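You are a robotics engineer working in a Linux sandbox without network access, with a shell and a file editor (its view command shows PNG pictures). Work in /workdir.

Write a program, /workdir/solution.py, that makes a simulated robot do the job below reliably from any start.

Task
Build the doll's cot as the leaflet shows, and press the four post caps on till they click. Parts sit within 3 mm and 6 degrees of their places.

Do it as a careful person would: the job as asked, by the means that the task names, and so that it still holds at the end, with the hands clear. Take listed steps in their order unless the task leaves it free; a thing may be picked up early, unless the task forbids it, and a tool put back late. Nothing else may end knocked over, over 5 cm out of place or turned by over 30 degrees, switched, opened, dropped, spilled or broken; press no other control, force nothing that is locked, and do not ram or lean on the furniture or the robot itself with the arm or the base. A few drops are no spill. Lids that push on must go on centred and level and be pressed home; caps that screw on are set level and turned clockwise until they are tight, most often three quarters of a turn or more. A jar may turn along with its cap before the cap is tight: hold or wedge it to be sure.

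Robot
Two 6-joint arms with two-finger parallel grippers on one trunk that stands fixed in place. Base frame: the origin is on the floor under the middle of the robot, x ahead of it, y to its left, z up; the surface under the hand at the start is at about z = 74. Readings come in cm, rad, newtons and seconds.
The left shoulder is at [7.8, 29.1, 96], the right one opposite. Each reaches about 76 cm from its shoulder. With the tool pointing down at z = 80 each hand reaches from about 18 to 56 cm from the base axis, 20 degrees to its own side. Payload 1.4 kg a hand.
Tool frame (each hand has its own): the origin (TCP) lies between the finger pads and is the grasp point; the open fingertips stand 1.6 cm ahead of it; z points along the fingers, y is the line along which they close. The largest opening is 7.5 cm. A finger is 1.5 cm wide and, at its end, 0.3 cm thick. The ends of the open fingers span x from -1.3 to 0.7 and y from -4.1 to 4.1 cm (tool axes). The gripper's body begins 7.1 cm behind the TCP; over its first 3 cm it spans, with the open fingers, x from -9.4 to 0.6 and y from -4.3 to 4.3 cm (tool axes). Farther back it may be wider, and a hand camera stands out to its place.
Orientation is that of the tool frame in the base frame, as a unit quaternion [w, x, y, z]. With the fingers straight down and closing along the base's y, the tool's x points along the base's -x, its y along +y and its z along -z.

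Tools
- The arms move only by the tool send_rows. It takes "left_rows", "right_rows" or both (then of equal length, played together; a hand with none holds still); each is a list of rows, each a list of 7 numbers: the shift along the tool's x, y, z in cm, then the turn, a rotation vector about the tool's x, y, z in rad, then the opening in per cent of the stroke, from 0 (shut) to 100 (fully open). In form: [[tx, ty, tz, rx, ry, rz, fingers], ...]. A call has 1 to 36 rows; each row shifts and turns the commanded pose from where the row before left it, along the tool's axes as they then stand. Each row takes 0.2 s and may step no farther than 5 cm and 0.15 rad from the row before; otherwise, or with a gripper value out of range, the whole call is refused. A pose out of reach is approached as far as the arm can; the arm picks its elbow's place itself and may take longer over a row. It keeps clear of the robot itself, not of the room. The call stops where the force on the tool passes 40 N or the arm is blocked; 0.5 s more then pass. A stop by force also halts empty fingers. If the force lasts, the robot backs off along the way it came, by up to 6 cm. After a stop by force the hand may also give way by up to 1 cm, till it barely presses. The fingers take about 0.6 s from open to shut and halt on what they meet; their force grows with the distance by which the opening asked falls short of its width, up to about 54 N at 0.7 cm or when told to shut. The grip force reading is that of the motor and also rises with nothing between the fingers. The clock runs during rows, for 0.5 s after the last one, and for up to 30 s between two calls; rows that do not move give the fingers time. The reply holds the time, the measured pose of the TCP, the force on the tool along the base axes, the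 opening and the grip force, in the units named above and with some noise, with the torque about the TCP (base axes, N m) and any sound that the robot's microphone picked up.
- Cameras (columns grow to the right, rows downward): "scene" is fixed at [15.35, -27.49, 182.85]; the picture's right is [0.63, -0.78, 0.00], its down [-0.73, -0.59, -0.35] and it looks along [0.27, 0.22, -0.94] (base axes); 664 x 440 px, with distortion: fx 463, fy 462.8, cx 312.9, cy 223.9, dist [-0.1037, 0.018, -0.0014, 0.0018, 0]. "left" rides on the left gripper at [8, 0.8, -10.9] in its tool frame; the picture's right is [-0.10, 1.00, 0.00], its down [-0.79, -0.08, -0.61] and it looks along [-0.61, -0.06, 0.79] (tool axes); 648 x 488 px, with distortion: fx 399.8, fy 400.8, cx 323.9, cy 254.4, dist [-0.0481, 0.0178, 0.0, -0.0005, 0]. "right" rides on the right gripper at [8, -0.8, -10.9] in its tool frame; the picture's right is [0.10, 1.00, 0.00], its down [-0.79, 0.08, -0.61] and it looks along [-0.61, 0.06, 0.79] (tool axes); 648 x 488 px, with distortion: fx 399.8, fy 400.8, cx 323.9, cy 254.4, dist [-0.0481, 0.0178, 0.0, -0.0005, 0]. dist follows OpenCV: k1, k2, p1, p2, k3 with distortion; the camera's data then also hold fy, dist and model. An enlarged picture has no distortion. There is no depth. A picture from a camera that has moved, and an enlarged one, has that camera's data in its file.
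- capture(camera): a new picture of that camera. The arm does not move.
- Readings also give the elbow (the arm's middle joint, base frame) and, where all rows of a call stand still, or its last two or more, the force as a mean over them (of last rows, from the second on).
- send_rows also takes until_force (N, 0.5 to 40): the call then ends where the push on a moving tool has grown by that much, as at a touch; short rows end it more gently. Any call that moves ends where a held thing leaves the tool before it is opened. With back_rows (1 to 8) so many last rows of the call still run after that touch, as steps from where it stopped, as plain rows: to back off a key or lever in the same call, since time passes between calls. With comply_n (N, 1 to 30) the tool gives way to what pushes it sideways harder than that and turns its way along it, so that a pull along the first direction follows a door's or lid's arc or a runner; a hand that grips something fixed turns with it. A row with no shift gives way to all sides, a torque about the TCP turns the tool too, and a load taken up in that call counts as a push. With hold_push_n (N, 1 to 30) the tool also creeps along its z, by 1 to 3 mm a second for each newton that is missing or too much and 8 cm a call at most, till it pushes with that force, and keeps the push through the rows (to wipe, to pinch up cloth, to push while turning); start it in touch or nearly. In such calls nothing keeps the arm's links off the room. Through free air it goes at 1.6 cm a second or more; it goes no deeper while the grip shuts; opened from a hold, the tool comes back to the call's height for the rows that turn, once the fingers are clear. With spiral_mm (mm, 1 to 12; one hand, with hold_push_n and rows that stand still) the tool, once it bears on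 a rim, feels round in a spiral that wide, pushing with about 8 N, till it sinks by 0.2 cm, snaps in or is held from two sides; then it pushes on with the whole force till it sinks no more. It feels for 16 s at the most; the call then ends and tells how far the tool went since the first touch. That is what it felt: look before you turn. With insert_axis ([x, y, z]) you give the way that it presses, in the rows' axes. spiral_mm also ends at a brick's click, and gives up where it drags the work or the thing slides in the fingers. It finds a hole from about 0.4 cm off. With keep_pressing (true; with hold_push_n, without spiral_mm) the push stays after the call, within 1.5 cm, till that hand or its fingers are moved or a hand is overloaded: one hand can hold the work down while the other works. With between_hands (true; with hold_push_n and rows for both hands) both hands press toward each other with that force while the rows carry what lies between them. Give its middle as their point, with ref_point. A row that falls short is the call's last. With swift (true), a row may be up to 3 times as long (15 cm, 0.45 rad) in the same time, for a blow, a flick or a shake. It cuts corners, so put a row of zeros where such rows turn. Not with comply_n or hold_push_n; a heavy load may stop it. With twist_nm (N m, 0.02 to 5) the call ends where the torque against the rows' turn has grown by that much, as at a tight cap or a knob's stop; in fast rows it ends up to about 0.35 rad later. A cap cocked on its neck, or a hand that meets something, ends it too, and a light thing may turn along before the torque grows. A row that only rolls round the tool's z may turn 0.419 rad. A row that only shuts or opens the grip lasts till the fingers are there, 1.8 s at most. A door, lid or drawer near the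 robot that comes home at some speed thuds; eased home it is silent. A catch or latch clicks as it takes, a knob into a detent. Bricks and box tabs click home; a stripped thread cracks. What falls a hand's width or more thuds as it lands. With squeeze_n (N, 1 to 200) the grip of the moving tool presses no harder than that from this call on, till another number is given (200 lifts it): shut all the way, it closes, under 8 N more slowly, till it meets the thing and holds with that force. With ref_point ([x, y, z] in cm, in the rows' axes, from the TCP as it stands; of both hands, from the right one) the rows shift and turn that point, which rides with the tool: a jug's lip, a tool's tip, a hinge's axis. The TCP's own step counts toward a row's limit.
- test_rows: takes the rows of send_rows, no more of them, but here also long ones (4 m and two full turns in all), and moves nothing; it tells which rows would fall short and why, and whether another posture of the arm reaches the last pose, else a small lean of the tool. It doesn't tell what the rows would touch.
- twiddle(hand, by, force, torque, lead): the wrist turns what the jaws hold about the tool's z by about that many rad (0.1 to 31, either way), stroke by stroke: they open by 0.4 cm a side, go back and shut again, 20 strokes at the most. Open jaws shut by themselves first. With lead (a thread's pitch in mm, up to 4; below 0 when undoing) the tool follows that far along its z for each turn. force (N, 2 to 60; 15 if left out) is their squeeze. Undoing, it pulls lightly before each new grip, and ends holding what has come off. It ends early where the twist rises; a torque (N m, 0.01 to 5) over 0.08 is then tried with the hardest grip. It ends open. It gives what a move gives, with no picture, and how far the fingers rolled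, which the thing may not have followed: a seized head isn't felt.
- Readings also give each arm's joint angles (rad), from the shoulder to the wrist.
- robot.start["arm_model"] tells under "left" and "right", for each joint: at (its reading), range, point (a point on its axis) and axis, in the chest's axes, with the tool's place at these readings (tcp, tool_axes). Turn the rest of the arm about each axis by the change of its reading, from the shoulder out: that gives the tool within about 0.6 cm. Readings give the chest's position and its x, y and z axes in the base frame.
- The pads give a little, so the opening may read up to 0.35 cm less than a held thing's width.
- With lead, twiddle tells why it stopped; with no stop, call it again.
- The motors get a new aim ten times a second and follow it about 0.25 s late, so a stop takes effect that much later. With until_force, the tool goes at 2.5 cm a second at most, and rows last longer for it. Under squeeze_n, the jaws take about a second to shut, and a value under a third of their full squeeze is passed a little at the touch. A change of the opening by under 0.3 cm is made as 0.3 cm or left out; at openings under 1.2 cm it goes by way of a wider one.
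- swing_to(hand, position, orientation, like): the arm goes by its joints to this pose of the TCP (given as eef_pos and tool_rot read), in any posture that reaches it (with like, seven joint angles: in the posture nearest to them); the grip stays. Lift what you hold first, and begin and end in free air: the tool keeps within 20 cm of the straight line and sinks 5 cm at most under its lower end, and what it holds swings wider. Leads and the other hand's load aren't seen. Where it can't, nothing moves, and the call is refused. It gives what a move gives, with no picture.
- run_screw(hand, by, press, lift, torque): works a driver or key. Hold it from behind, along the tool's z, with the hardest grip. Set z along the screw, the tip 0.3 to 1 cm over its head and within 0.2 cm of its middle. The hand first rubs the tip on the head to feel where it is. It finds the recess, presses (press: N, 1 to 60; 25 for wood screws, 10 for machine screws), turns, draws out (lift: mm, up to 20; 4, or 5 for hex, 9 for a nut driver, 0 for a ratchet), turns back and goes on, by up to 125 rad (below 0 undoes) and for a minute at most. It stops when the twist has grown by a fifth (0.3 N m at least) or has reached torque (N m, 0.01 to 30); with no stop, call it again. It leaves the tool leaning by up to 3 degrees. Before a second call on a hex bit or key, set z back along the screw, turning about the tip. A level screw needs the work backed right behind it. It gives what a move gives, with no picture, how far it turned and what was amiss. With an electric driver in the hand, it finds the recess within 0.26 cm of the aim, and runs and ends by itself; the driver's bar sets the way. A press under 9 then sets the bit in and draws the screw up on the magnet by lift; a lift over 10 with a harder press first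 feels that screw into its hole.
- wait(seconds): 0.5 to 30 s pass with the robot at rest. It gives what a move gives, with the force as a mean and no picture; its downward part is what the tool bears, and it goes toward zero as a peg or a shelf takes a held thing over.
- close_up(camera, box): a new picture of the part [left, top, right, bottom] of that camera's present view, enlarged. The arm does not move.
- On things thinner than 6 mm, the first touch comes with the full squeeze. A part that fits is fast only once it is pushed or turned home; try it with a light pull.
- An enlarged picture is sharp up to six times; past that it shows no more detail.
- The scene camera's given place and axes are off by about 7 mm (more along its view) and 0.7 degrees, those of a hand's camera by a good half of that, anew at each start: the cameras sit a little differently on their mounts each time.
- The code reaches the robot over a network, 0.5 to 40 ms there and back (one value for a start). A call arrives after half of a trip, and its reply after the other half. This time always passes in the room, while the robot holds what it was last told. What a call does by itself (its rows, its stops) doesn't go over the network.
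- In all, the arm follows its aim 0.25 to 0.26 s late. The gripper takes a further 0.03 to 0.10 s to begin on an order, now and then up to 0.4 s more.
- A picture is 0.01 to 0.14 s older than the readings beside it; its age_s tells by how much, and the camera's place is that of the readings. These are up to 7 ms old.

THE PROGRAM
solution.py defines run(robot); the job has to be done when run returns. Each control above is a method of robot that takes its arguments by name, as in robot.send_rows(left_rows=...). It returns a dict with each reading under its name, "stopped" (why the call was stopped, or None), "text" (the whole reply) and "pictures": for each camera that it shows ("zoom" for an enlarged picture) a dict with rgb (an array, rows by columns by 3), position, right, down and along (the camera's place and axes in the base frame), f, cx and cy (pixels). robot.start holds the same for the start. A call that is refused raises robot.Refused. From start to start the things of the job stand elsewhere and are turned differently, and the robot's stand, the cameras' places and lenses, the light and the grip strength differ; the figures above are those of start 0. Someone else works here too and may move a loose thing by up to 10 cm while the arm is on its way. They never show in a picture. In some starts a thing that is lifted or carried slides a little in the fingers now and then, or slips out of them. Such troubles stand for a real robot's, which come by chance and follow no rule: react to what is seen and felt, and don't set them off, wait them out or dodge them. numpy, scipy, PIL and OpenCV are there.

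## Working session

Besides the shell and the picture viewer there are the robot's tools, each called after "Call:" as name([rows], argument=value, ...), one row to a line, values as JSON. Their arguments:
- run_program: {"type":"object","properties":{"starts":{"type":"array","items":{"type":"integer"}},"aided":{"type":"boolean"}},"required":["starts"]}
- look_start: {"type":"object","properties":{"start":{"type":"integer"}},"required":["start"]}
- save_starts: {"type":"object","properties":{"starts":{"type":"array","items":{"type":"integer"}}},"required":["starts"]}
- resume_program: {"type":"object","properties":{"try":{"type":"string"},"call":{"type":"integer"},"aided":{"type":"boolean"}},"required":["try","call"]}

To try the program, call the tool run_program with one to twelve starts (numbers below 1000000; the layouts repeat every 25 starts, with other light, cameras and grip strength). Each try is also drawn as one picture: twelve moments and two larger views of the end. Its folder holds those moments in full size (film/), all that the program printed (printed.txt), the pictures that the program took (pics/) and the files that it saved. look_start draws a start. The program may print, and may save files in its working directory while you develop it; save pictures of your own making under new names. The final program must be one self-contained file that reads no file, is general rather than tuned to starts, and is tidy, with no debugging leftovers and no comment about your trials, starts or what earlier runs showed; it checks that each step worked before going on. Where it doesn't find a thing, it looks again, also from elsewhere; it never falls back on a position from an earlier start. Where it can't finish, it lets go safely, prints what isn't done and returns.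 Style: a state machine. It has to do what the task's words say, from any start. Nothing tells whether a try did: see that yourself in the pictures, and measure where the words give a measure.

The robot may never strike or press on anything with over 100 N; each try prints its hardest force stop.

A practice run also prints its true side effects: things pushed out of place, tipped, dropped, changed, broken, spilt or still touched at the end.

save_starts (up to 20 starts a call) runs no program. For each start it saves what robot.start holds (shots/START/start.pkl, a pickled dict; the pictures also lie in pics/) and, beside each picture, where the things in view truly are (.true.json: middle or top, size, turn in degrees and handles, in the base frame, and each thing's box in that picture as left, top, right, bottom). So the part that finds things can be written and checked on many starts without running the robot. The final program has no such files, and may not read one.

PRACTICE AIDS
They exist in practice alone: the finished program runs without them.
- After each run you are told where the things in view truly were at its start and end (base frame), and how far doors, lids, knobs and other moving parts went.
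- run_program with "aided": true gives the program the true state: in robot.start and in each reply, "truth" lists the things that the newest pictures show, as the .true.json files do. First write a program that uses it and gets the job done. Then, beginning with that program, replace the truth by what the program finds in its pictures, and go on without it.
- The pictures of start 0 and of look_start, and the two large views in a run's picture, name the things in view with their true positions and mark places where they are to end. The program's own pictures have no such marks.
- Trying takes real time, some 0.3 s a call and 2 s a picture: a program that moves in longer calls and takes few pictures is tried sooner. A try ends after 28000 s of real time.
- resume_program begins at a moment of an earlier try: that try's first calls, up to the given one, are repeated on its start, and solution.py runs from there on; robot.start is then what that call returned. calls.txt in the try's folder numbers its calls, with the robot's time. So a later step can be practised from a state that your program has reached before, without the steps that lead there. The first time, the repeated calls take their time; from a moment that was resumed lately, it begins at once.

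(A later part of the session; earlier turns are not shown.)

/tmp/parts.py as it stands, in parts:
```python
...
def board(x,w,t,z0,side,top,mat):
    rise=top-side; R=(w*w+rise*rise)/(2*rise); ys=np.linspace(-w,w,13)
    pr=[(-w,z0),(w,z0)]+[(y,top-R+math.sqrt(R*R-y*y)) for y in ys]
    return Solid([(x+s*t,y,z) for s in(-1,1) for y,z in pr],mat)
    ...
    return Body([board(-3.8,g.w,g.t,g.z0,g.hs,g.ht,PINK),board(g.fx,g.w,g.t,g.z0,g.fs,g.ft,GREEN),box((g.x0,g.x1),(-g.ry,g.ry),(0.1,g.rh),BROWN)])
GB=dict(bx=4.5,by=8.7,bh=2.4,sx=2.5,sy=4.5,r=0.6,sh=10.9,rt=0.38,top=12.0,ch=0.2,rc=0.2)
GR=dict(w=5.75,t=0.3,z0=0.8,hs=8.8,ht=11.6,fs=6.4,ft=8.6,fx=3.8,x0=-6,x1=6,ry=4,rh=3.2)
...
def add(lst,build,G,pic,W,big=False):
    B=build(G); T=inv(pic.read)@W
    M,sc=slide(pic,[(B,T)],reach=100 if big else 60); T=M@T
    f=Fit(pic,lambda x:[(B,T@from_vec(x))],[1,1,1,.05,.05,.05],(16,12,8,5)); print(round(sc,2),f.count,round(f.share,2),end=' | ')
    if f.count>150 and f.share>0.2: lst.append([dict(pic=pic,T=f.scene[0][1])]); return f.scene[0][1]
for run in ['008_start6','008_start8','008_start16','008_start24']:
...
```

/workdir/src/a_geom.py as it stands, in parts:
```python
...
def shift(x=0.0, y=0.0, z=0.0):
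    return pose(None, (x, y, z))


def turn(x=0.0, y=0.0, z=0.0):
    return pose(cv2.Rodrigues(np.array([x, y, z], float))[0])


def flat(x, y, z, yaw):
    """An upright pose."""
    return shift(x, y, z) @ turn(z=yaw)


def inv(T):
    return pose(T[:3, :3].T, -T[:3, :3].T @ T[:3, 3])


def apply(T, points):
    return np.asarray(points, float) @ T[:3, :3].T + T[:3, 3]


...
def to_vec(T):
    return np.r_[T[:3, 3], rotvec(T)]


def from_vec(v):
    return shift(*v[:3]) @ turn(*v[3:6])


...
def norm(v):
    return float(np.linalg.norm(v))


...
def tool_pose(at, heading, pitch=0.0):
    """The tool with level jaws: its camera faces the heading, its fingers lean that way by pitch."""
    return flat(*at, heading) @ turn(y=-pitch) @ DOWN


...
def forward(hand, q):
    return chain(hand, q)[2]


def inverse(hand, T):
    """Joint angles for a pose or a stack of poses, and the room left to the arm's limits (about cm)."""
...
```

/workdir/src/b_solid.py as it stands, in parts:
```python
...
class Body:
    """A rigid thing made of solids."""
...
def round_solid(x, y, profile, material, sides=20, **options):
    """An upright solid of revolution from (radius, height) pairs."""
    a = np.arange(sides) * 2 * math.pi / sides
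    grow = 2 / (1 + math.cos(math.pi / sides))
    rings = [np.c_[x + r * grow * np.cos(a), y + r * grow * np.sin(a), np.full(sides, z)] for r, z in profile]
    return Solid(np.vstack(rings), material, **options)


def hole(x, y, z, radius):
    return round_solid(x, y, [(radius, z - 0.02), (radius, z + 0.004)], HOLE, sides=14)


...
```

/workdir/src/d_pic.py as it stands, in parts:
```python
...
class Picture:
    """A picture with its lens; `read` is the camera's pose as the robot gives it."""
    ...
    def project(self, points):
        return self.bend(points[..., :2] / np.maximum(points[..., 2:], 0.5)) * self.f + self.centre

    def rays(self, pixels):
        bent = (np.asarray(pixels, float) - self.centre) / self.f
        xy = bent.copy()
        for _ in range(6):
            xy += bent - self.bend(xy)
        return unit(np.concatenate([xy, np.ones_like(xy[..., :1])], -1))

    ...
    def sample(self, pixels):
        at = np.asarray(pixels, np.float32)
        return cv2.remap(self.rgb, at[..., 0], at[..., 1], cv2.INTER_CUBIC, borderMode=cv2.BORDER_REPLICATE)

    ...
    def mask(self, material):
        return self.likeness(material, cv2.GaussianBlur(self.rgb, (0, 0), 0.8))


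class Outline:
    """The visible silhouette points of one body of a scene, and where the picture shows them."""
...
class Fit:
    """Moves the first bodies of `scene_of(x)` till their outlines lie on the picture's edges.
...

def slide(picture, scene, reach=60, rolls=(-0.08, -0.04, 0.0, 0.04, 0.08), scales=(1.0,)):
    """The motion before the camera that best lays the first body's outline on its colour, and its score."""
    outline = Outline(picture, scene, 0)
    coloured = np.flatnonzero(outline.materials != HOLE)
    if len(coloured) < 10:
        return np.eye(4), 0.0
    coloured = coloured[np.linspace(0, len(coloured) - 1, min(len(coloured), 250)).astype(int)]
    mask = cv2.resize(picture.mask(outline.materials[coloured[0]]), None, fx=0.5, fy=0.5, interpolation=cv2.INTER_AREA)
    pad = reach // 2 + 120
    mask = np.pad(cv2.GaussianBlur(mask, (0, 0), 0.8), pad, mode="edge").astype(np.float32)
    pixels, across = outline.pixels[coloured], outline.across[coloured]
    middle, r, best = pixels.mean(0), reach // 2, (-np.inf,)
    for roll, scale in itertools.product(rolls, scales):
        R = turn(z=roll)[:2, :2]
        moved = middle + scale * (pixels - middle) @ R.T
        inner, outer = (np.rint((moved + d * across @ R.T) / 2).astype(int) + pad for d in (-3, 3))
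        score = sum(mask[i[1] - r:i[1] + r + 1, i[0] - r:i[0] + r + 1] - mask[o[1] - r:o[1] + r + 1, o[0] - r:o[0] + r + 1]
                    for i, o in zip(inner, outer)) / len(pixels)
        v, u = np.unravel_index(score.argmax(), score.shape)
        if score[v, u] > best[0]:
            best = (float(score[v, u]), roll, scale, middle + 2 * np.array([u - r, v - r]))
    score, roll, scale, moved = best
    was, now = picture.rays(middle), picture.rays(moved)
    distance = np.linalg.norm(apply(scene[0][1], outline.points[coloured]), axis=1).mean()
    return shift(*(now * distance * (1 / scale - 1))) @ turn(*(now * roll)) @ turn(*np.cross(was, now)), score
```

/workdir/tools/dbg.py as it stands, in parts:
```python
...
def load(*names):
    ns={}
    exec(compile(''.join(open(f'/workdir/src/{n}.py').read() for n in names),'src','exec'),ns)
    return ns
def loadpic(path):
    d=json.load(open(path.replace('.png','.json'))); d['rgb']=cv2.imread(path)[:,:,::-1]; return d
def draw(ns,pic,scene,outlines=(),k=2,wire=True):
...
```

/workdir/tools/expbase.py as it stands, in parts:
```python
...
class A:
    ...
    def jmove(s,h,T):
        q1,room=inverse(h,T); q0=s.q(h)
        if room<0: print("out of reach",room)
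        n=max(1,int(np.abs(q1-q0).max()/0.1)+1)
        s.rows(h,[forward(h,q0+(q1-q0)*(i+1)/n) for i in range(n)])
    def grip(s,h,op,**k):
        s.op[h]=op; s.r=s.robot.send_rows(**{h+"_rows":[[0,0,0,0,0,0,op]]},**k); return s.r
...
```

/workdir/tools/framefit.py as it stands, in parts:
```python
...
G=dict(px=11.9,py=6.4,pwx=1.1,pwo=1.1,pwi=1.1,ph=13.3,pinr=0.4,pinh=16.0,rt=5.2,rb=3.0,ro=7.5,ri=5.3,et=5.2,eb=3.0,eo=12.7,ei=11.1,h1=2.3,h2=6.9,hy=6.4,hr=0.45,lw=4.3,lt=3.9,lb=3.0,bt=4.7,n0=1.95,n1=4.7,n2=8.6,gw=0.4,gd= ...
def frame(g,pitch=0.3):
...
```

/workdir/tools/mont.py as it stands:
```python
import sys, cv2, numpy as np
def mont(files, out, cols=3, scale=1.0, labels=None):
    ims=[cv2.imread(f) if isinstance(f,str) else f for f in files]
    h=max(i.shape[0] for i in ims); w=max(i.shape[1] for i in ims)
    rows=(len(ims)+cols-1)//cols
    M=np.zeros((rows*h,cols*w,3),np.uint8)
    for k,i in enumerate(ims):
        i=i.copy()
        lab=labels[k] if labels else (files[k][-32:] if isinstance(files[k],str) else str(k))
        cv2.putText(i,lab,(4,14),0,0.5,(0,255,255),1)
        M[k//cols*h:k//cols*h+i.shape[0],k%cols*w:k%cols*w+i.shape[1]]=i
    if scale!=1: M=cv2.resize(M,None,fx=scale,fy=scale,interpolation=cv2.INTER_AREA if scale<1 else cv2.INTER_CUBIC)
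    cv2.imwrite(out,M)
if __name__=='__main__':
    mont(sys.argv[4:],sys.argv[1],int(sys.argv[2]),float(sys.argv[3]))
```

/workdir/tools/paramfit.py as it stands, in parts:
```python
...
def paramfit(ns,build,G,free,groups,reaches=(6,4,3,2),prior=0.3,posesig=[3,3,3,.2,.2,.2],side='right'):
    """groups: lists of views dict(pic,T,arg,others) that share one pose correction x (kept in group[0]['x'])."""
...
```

View /workdir/view/a.png

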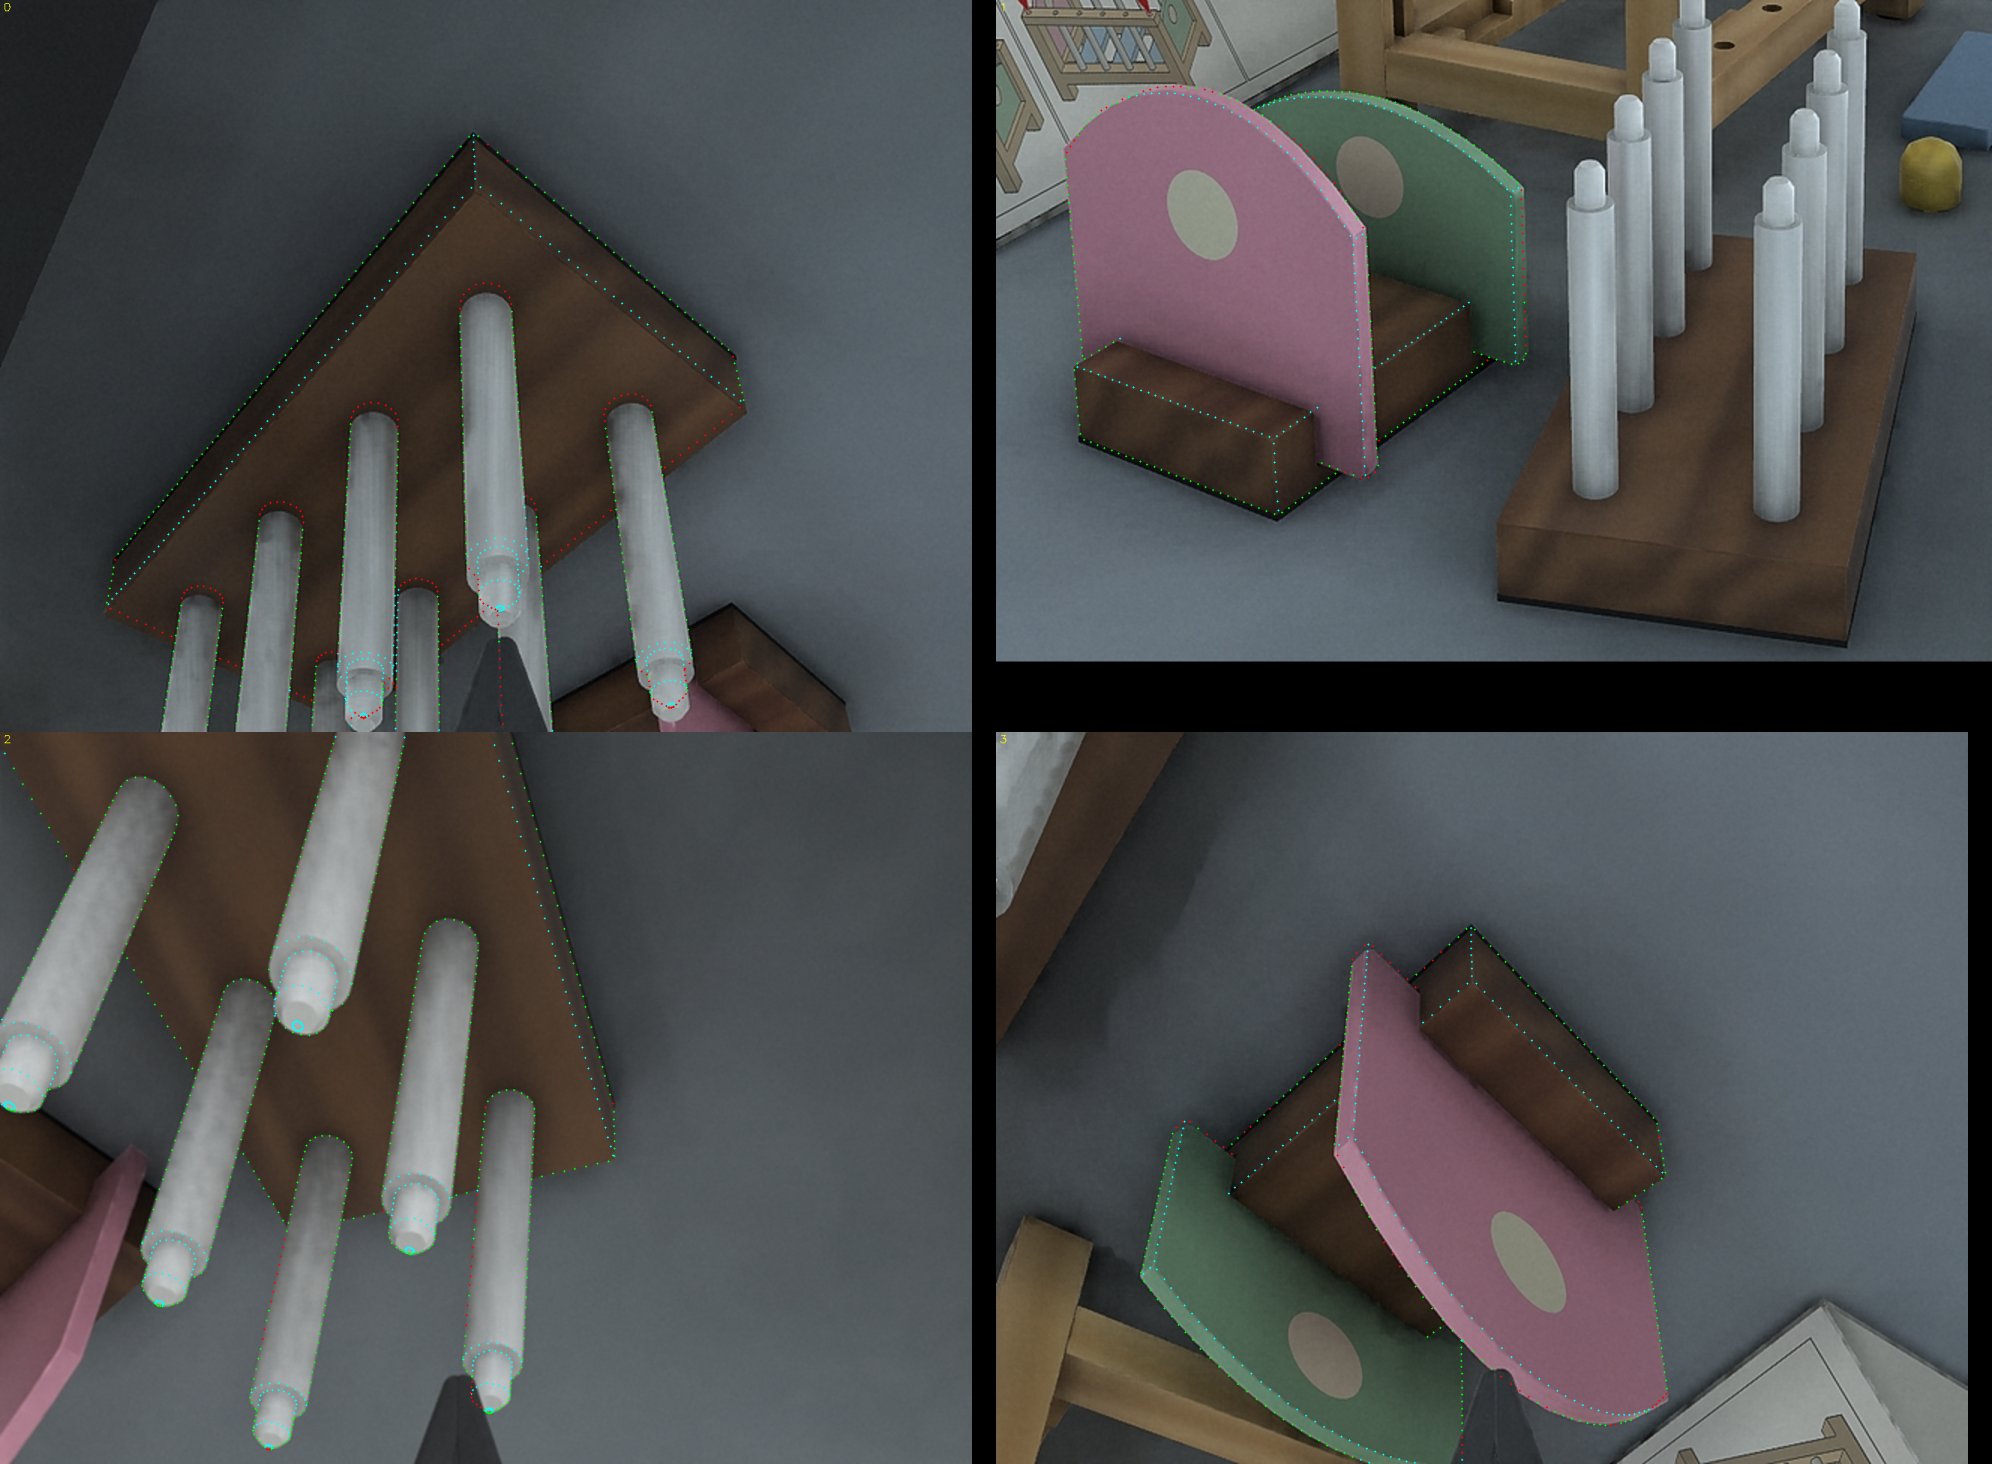

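```bash
cd /workdir; python3 - <<'E'
s=open('src/d_pic.py').read()
i=s.index("def slide(")
s=s[:i]+'''def slide(picture, scene, reach=60, rolls=(-0.08, -0.04, 0.0, 0.04, 0.08), scales=(1.0,)):
    """The motion before the camera that best lays the first body's outline on its colours, and its score."""
    outline = Outline(picture, scene, 0)
    used = np.flatnonzero(outline.materials != HOLE)
    if len(used) < 10:
        return np.eye(4), 0.0
    used = used[np.linspace(0, len(used) - 1, min(len(used), 250)).astype(int)]
    pixels, across, materials = outline.pixels[used], outline.across[used], outline.materials[used]
    pad, masks = reach // 2 + 120, {}
    for material in set(materials):
        small = cv2.resize(picture.mask(material), None, fx=0.5, fy=0.5, interpolation=cv2.INTER_AREA)
        masks[material] = np.pad(cv2.GaussianBlur(small, (0, 0), 0.8), pad, mode="edge").astype(np.float32)
    middle, r, best = pixels.mean(0), reach // 2, (-np.inf,)

    def patch(material, at):
        return masks[material][at[1] - r:at[1] + r + 1, at[0] - r:at[0] + r + 1]

    for roll, scale in itertools.product(rolls, scales):
        R = turn(z=roll)[:2, :2]
        moved = middle + scale * (pixels - middle) @ R.T
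        inner, outer = (np.rint((moved + d * across @ R.T) / 2).astype(int) + pad for d in (-3, 3))
        score = sum(np.clip(patch(m, i) - patch(m, o), -1, 1) for m, i, o in zip(materials, inner, outer)) / len(used)
        v, u = np.unravel_index(score.argmax(), score.shape)
        if score[v, u] > best[0]:
            best = (float(score[v, u]), roll, scale, middle + 2 * np.array([u - r, v - r]))
    score, roll, scale, moved = best
    was, now = picture.rays(middle), picture.rays(moved)
    distance = np.linalg.norm(apply(scene[0][1], outline.points[used]), axis=1).mean()
    return shift(*(now * distance * (1 / scale - 1))) @ turn(*(now * roll)) @ turn(*np.cross(was, now)), score
'''
open('src/d_pic.py','w').write(s)
s=open('/tmp/parts.py').read()
s=s.replace("GB=dict(bx=4.5,by=8.7,bh=2.4,sx=2.5,sy=4.5,r=0.6,sh=10.9,rt=0.38,top=12.0,ch=0.2,rc=0.2)","GB=dict(bx=4.7,by=8.95,bh=2.3,sx=2.5,sy=4.5,r=0.6,sh=10.75,rt=0.39,top=12.0,ch=0.22,rc=0.22)").replace("f.share>0.2","f.share>0.4").replace("print(round(sc,2),f.count,round(f.share,2),end=' | ')","pass")
s=s.replace("pr=[(-w,z0),(w,z0)]+[(y,top-R+math.sqrt(R*R-y*y)) for y in ys]","pr=[(-w,z0),(w,z0)]+[(y,top-rise*(y/w)**2) for y in ys]")
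s=s[:s.index("ims=[")]+'''
def capb(g,arg=None):
    g=type('g',(),g); return Body([round_solid(0,0,[(g.r,0),(g.r,g.h1),(g.r2,g.h2),(g.r3,2.4)],YELLOW,pitch=0.15)])
pic=Picture(loadpic('runs/004_start8/pics/009_zoom.png')); vc=[]
GC=dict(r=1.15,h1=1.5,r2=0.9,h2=2.1,r3=0.4)
for px in [(292,270),(469,268),(425,378)]:
    C=inv(D)@pic.read; d=C[:3,:3]@pic.rays(px); P=C[:3,3]+d*(74-C[2,3])/d[2]; B=capb(GC); T=inv(C)@shift(*P)
    M,sc=slide(pic,[(B,T)],30,(0,)); vc.append([dict(pic=pic,T=M@T)])
GC=paramfit(ns,capb,GC,['h1','r2','h2','r3'],vc,(6,4,3,3,2,2),posesig=[2,2,2,.005,.005,.005])
def railb(g,arg=None):
    g=type('g',(),g); return Body([box((-13,13),(-g.w,g.w),(0,g.h),WOOD)]+[hole(s*x,0,g.h,r) for s in(-1,1) for x,r in((g.h1,g.r),(g.h2,g.r),(g.h3,g.r3))])
GL=dict(w=1.1,h=1.4,h1=2.3,h2=6.9,h3=11.9,r=0.4,r3=0.4); vl=[]
for s in (0,1,5,7,10,15,17,19,24,6,22):
    d=pickle.load(open(f'shots/{s}/start.pkl','rb'))
    for t in json.load(open(f'shots/{s}/pics/000_right.true.json'))['things']:
        if t['name']=='top rail': add(vl,railb,GL,Picture(d['pictures']['right']),flat(*t['centre'][:2],74,np.radians(t['yaw'])))
print(len(vl)); GL=paramfit(ns,railb,GL,list(GL),vl,(4,3,2,2))
from framefit import frame,G
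G.update(ph=13.5,rt=5.0,rb=3.0,et=5.0,eb=3.0,lt=3.7,bt=4.4,lb=3.0,hr=0.4,eo=13,ei=10.8,gw=0.37,gd=5.83,pinh=16.03); B=frame(G)
log=pickle.load(open('runs/007_start0/log.pkl','rb')); pic=Picture(log[0]['pic']); T=inv(pic.read)@flat(44.6,-11.2,74,np.radians(-93)); T=slide(pic,[(B,T)])[0]@T
T=Fit(pic,lambda x:[(B,T@from_vec(x))],[1,1,1,.05,.05,.05],(12,8,5,3,2)).scene[0][1]; p1=Picture(log[1]['pic'],pic.grey)
p8=Picture(loadpic('runs/004_start8/pics/007_zoom.png')); T8=inv(p8.read)@flat(42.8,-10.8,74,np.radians(82))@from_vec([-0.266,0.313,0.262,0.008,0.005,-0.012]); T8=Fit(p8,lambda x:[(B,T8@from_vec(x))],[1,1,1,.05,.05,.05],(8,5,3,2)).scene[0][1]
def rect(pic,T,y):
    X,Z=np.meshgrid(np.arange(-11,11,1/88),np.arange(5.6,2.6,-1/88)); im=np.clip(1.5*pic.sample(pic.project(apply(T,np.stack([X,0*X+y,Z],-1))))[:,:,::-1],0,255).astype(np.uint8).copy()
    for x in range(-10,11): cv2.line(im,((x+11)*88,0),((x+11)*88,30),(255,255,0),1); cv2.putText(im,str(x),((x+11)*88+2,14),0,0.5,(255,255,0))
    for z in np.arange(3,5.5,.5):
        for x in range(0,1900,176): cv2.line(im,(x,int((5.6-z)*88)),(x+12,int((5.6-z)*88)),(255,255,0),1)
    return im
top=np.hstack([cv2.resize(draw(ns,v['pic'],v['scene'],[v['o']],k=2)[y:y+500,x:x+484],(484,500)) for v,x,y in[(sb,400,100),(sr,50,50),(vc[0][0],400,300),(vl[0][0],0,100)]])
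cv2.imwrite('view/a.png',np.vstack([top,rect(p1,T,4.3),rect(p8,T8,-4.3)]))
'''
open('/tmp/parts.py','w').write(s)
E
time python3 /tmp/parts.py
```

```text
med 0.145 share 0.909
bx=4.691(0.003), by=8.914(0.003), bh=2.531(0.006), sx=2.498(0.001), r=0.625(0.001), sh=10.972(0.008), rt=0.408(0.002), ch=0.138(0.010), rc=0.331(0.007)
med 0.212 share 0.89
t=0.290(0.002), hs=8.699(0.013), ht=11.683(0.012), fs=6.879(0.012), ft=8.684(0.012), fx=3.837(0.005), x0=-6.009(0.005), x1=6.023(0.008), ry=4.025(0.005), rh=2.602(0.016)
med 0.221 share 0.919
h1=1.518(0.071), r2=0.932(0.026), h2=2.088(0.030), r3=0.414(0.043)
8
med 0.092 share 0.961
w=1.095(0.006), h=1.363(0.025), h1=2.303(0.009), h2=6.906(0.011), h3=11.912(0.013), r=0.429(0.005), r3=0.400(0.007)
real	0m24.516s
user	0m24.261s
sys	0m0.397s
```

View /workdir/view/a.png

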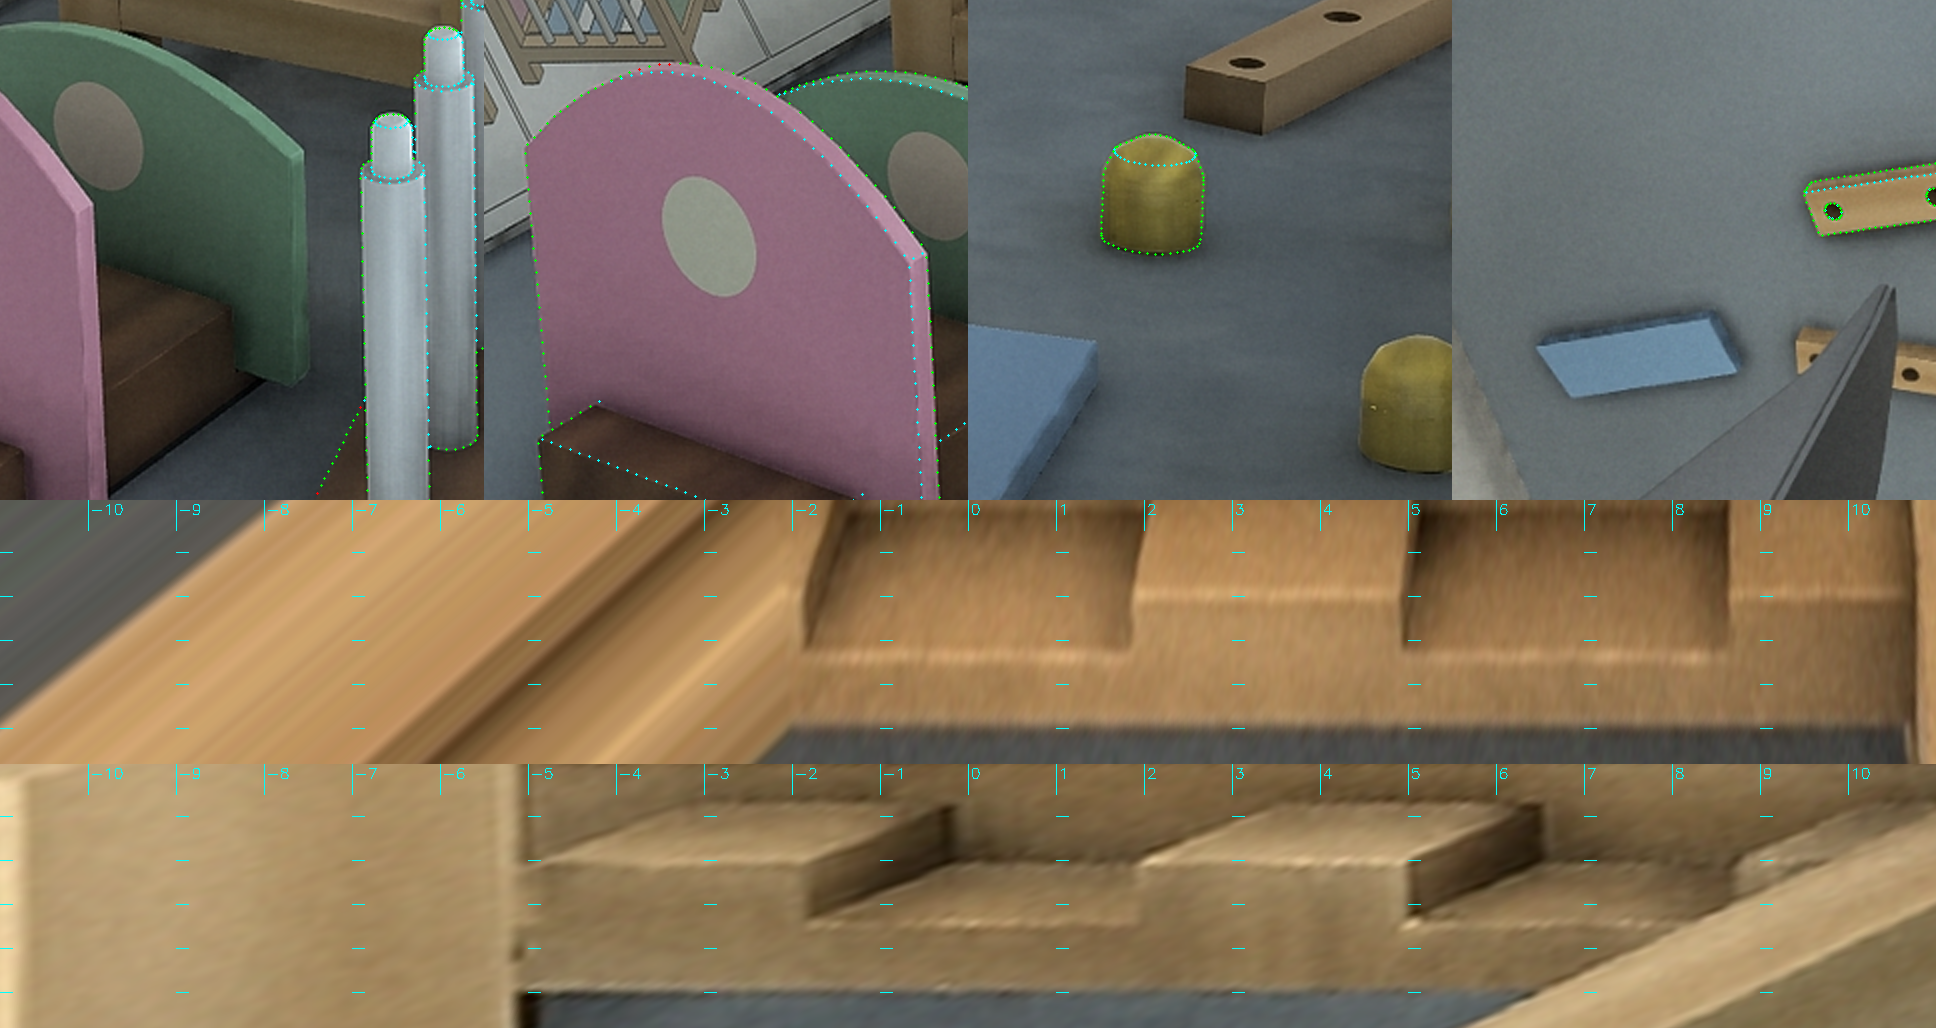

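```bash
cd /workdir
cat > /tmp/exp.py <<'E'
def run(robot):
    a=A(robot); h="right"; out=[]
    for T in (tool_pose((42,-35,88),0.2,0.3),tool_pose((62,-38,92),-0.1,0.7)):
        a.jmove(h,T); a.grip(h,100); qc=inverse(h,a.T(h))[0]
        def step(dq,still=0,n=1):
            nonlocal qc
            rows=[]
            for i in range(n):
                d=to_vec(inv(forward(h,qc))@forward(h,qc+dq/n)); qc=qc+dq/n; rows.append([float(v) for v in d]+[100])
            a.r=robot.send_rows(right_rows=rows+[[0,0,0,0,0,0,100]]*still)
            out.append((qc.copy(),inverse(h,a.T(h))[0],a.r["right_ft_force"],a.r["t"]))
        u=np.radians([.15,.15,.15,.3,.3,.3])
        step(0*u)
        for s in (1,-1,1):
            for i in range(12): step(s*u)
        for m in (-20,20,-12,12,-8,8):
            step(m*u); step(0*u); step(0*u,3)
        for m in (-30,30):
            step(m*u,0,10); step(0*u,3)
    pickle.dump(out,open("log.pkl","wb"))
E
cat src/a_geom.py tools/expbase.py /tmp/exp.py > solution.py
```

```text
(no output)
```

Call:
run_program(starts=[9,12])

```text
start 9: the program crashed; ended at 33 s after 40 calls; force stops 0; side effects: none; picture: runs/009_start9/film.png
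truly, at the start (base frame, cm): cot frame middle [43.0, -3.6, 82.0], turned -82.0 degrees; bed slat middle [48.6, -28.9, 74.5], turned 90.0 degrees; bed slat middle [54.5, -39.6, 74.5], turned -18.0 degrees; bed slat middle [62.4, -51.3, 74.5], turned -90.0 degrees; headboard middle [62.3, 26.8, 80.2], turned -124.0 degrees; footboard middle [58.1, 20.5, 78.7], turned -124.0 degrees; cot spindle middle [31.0, 36.2, 80.6], turned -161.0 degrees; cot spindle middle [32.4, 31.9, 80.6], turned -161.0 degrees; cot spindle middle [33.9, 27.7, 80.6], turned -161.0 degrees; cot spindle middle [35.3, 23.4, 80.6], turned -161.0 degrees; cot spindle middle [35.7, 37.8, 80.6], turned -161.0 degrees; cot spindle middle [37.2, 33.5, 80.6], turned -161.0 degrees; cot spindle middle [38.6, 29.3, 80.6], turned -161.0 degrees; cot spindle middle [40.1, 25.0, 80.6], turned -161.0 degrees; top rail middle [38.0, -34.5, 74.7], turned -90.0 degrees; top rail middle [28.7, -22.7, 74.7], turned -92.0 degrees
truly, at the end (base frame, cm): cot frame middle [43.0, -3.6, 82.0], turned -82.0 degrees; bed slat middle [48.6, -28.9, 74.5], turned 90.0 degrees; bed slat middle [54.5, -39.6, 74.5], turned -18.0 degrees; bed slat middle [62.4, -51.3, 74.5], turned -90.0 degrees; headboard middle [62.3, 26.8, 80.2], turned -124.0 degrees; footboard middle [58.1, 20.5, 78.7], turned -124.0 degrees; cot spindle middle [31.0, 36.2, 80.6], turned -161.0 degrees; cot spindle middle [32.4, 31.9, 80.6], turned -161.0 degrees; cot spindle middle [33.9, 27.7, 80.6], turned -161.0 degrees; cot spindle middle [35.3, 23.4, 80.6], turned -161.0 degrees; cot spindle middle [35.7, 37.8, 80.6], turned -161.0 degrees; cot spindle middle [37.2, 33.5, 80.6], turned -161.0 degrees; cot spindle middle [38.6, 29.3,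 80.6], turned -161.0 degrees; cot spindle middle [40.1, 25.0, 80.6], turned -161.0 degrees; top rail middle [38.0, -34.5, 74.7], turned -90.0 degrees; top rail middle [28.7, -22.7, 74.7], turned -92.0 degrees
Traceback (most recent call last):
  File "solution.py", line 190, in run
    step(m*u); step(0*u); step(0*u,3)
    ~~~~^^^^^
  File "solution.py", line 183, in step
    a.r=robot.send_rows(right_rows=rows+[[0,0,0,0,0,0,100]]*still)
        ~~~~~~~~~~~~~~~^^^^^^^^^^^^^^^^^^^^^^^^^^^^^^^^^^^^^^^^^^^
Refused: row 1 steps farther than a row can; nothing moved

start 12: the program crashed; ended at 33 s after 40 calls; force stops 0; side effects: none; picture: runs/009_start12/film.png
truly, at the start (base frame, cm): cot frame middle [53.4, -4.0, 82.0], turned 90.0 degrees; bed slat middle [63.2, -25.8, 74.5], turned -86.0 degrees; bed slat middle [65.6, -34.4, 74.5], turned -112.0 degrees; bed slat middle [64.2, -46.7, 74.5], turned 21.0 degrees; headboard middle [57.4, 24.3, 80.2], turned -97.0 degrees; footboard middle [56.5, 16.8, 78.7], turned -97.0 degrees; cot spindle middle [40.5, 37.5, 80.6], turned -179.0 degrees; cot spindle middle [40.6, 33.0, 80.6], turned -179.0 degrees; cot spindle middle [40.7, 28.5, 80.6], turned -179.0 degrees; cot spindle middle [40.8, 24.0, 80.6], turned -179.0 degrees; cot spindle middle [45.5, 37.6, 80.6], turned -179.0 degrees; cot spindle middle [45.6, 33.1, 80.6], turned -179.0 degrees; cot spindle middle [45.7, 28.6, 80.6], turned -179.0 degrees; cot spindle middle [45.8, 24.1, 80.6], turned -179.0 degrees; top rail middle [38.4, -37.6, 74.7], turned 71.0 degrees; top rail middle [52.0, -41.8, 74.7], turned 97.0 degrees
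truly, at the end (base frame, cm): cot frame middle [53.4, -4.0, 82.0], turned 90.0 degrees; bed slat middle [63.2, -25.8, 74.5], turned -86.0 degrees; bed slat middle [65.6, -34.4, 74.5], turned -112.0 degrees; bed slat middle [64.2, -46.7, 74.5], turned 21.0 degrees; headboard middle [57.4, 24.3, 80.2], turned -97.0 degrees; footboard middle [56.5, 16.8, 78.7], turned -97.0 degrees; cot spindle middle [40.5, 37.5, 80.6], turned -179.0 degrees; cot spindle middle [40.6, 33.0, 80.6], turned -179.0 degrees; cot spindle middle [40.7, 28.5, 80.6], turned -179.0 degrees; cot spindle middle [40.8, 24.0, 80.6], turned -179.0 degrees; cot spindle middle [45.5, 37.6, 80.6], turned -179.0 degrees; cot spindle middle [45.6, 33.1, 80.6], turned -179.0 degrees; cot spindle middle [45.7, 28.6, 80.6], turned -179.0 degrees; cot spindle middle [45.8, 24.1, 80.6], turned -179.0 degrees; top rail middle [38.4, -37.6, 74.7], turned 71.0 degrees; top rail middle [52.0, -41.8, 74.7], turned 97.0 degrees
Traceback (most recent call last):
  File "solution.py", line 190, in run
    step(m*u); step(0*u); step(0*u,3)
    ~~~~^^^^^
  File "solution.py", line 183, in step
    a.r=robot.send_rows(right_rows=rows+[[0,0,0,0,0,0,100]]*still)
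        ~~~~~~~~~~~~~~~^^^^^^^^^^^^^^^^^^^^^^^^^^^^^^^^^^^^^^^^^^^
Refused: row 1 steps farther than a row can; nothing moved
```

```bash
cd /workdir; python3 - <<'E'
import pickle,numpy as np,glob
import importlib.util
print(importlib.util.find_spec('matplotlib'))
import cv2
W=np.full((900,1800,3),255,np.uint8)
for k,f in enumerate(sorted(glob.glob('runs/009*/log.pkl'))):
    o=pickle.load(open(f,'rb')); n=len(o)//2
    for p in range(2):
        qc=np.degrees([e[0] for e in o[p*n:(p+1)*n]]); q=np.degrees([e[1] for e in o[p*n:(p+1)*n]]); g=qc-q
        for j in range(6):
            x0,y0=j*300,(k*2+p)*225+112; sc=60 if j<3 else 40
            cv2.line(W,(x0,y0),(x0+295,y0),(200,200,200)); cv2.putText(W,f"J{j} range {np.ptp(g[:,j]):.2f}",(x0+5,y0-95),0,0.5,(0,0,0))
            for i in range(n): cv2.circle(W,(x0+i*5,int(y0-sc*(g[i,j]-(g[:,j].max()+g[:,j].min())/2))),2,(255,0,0) if i<37 else (0,0,255),-1)
cv2.imwrite('view/a.png',W)
E
```

```text
None
```

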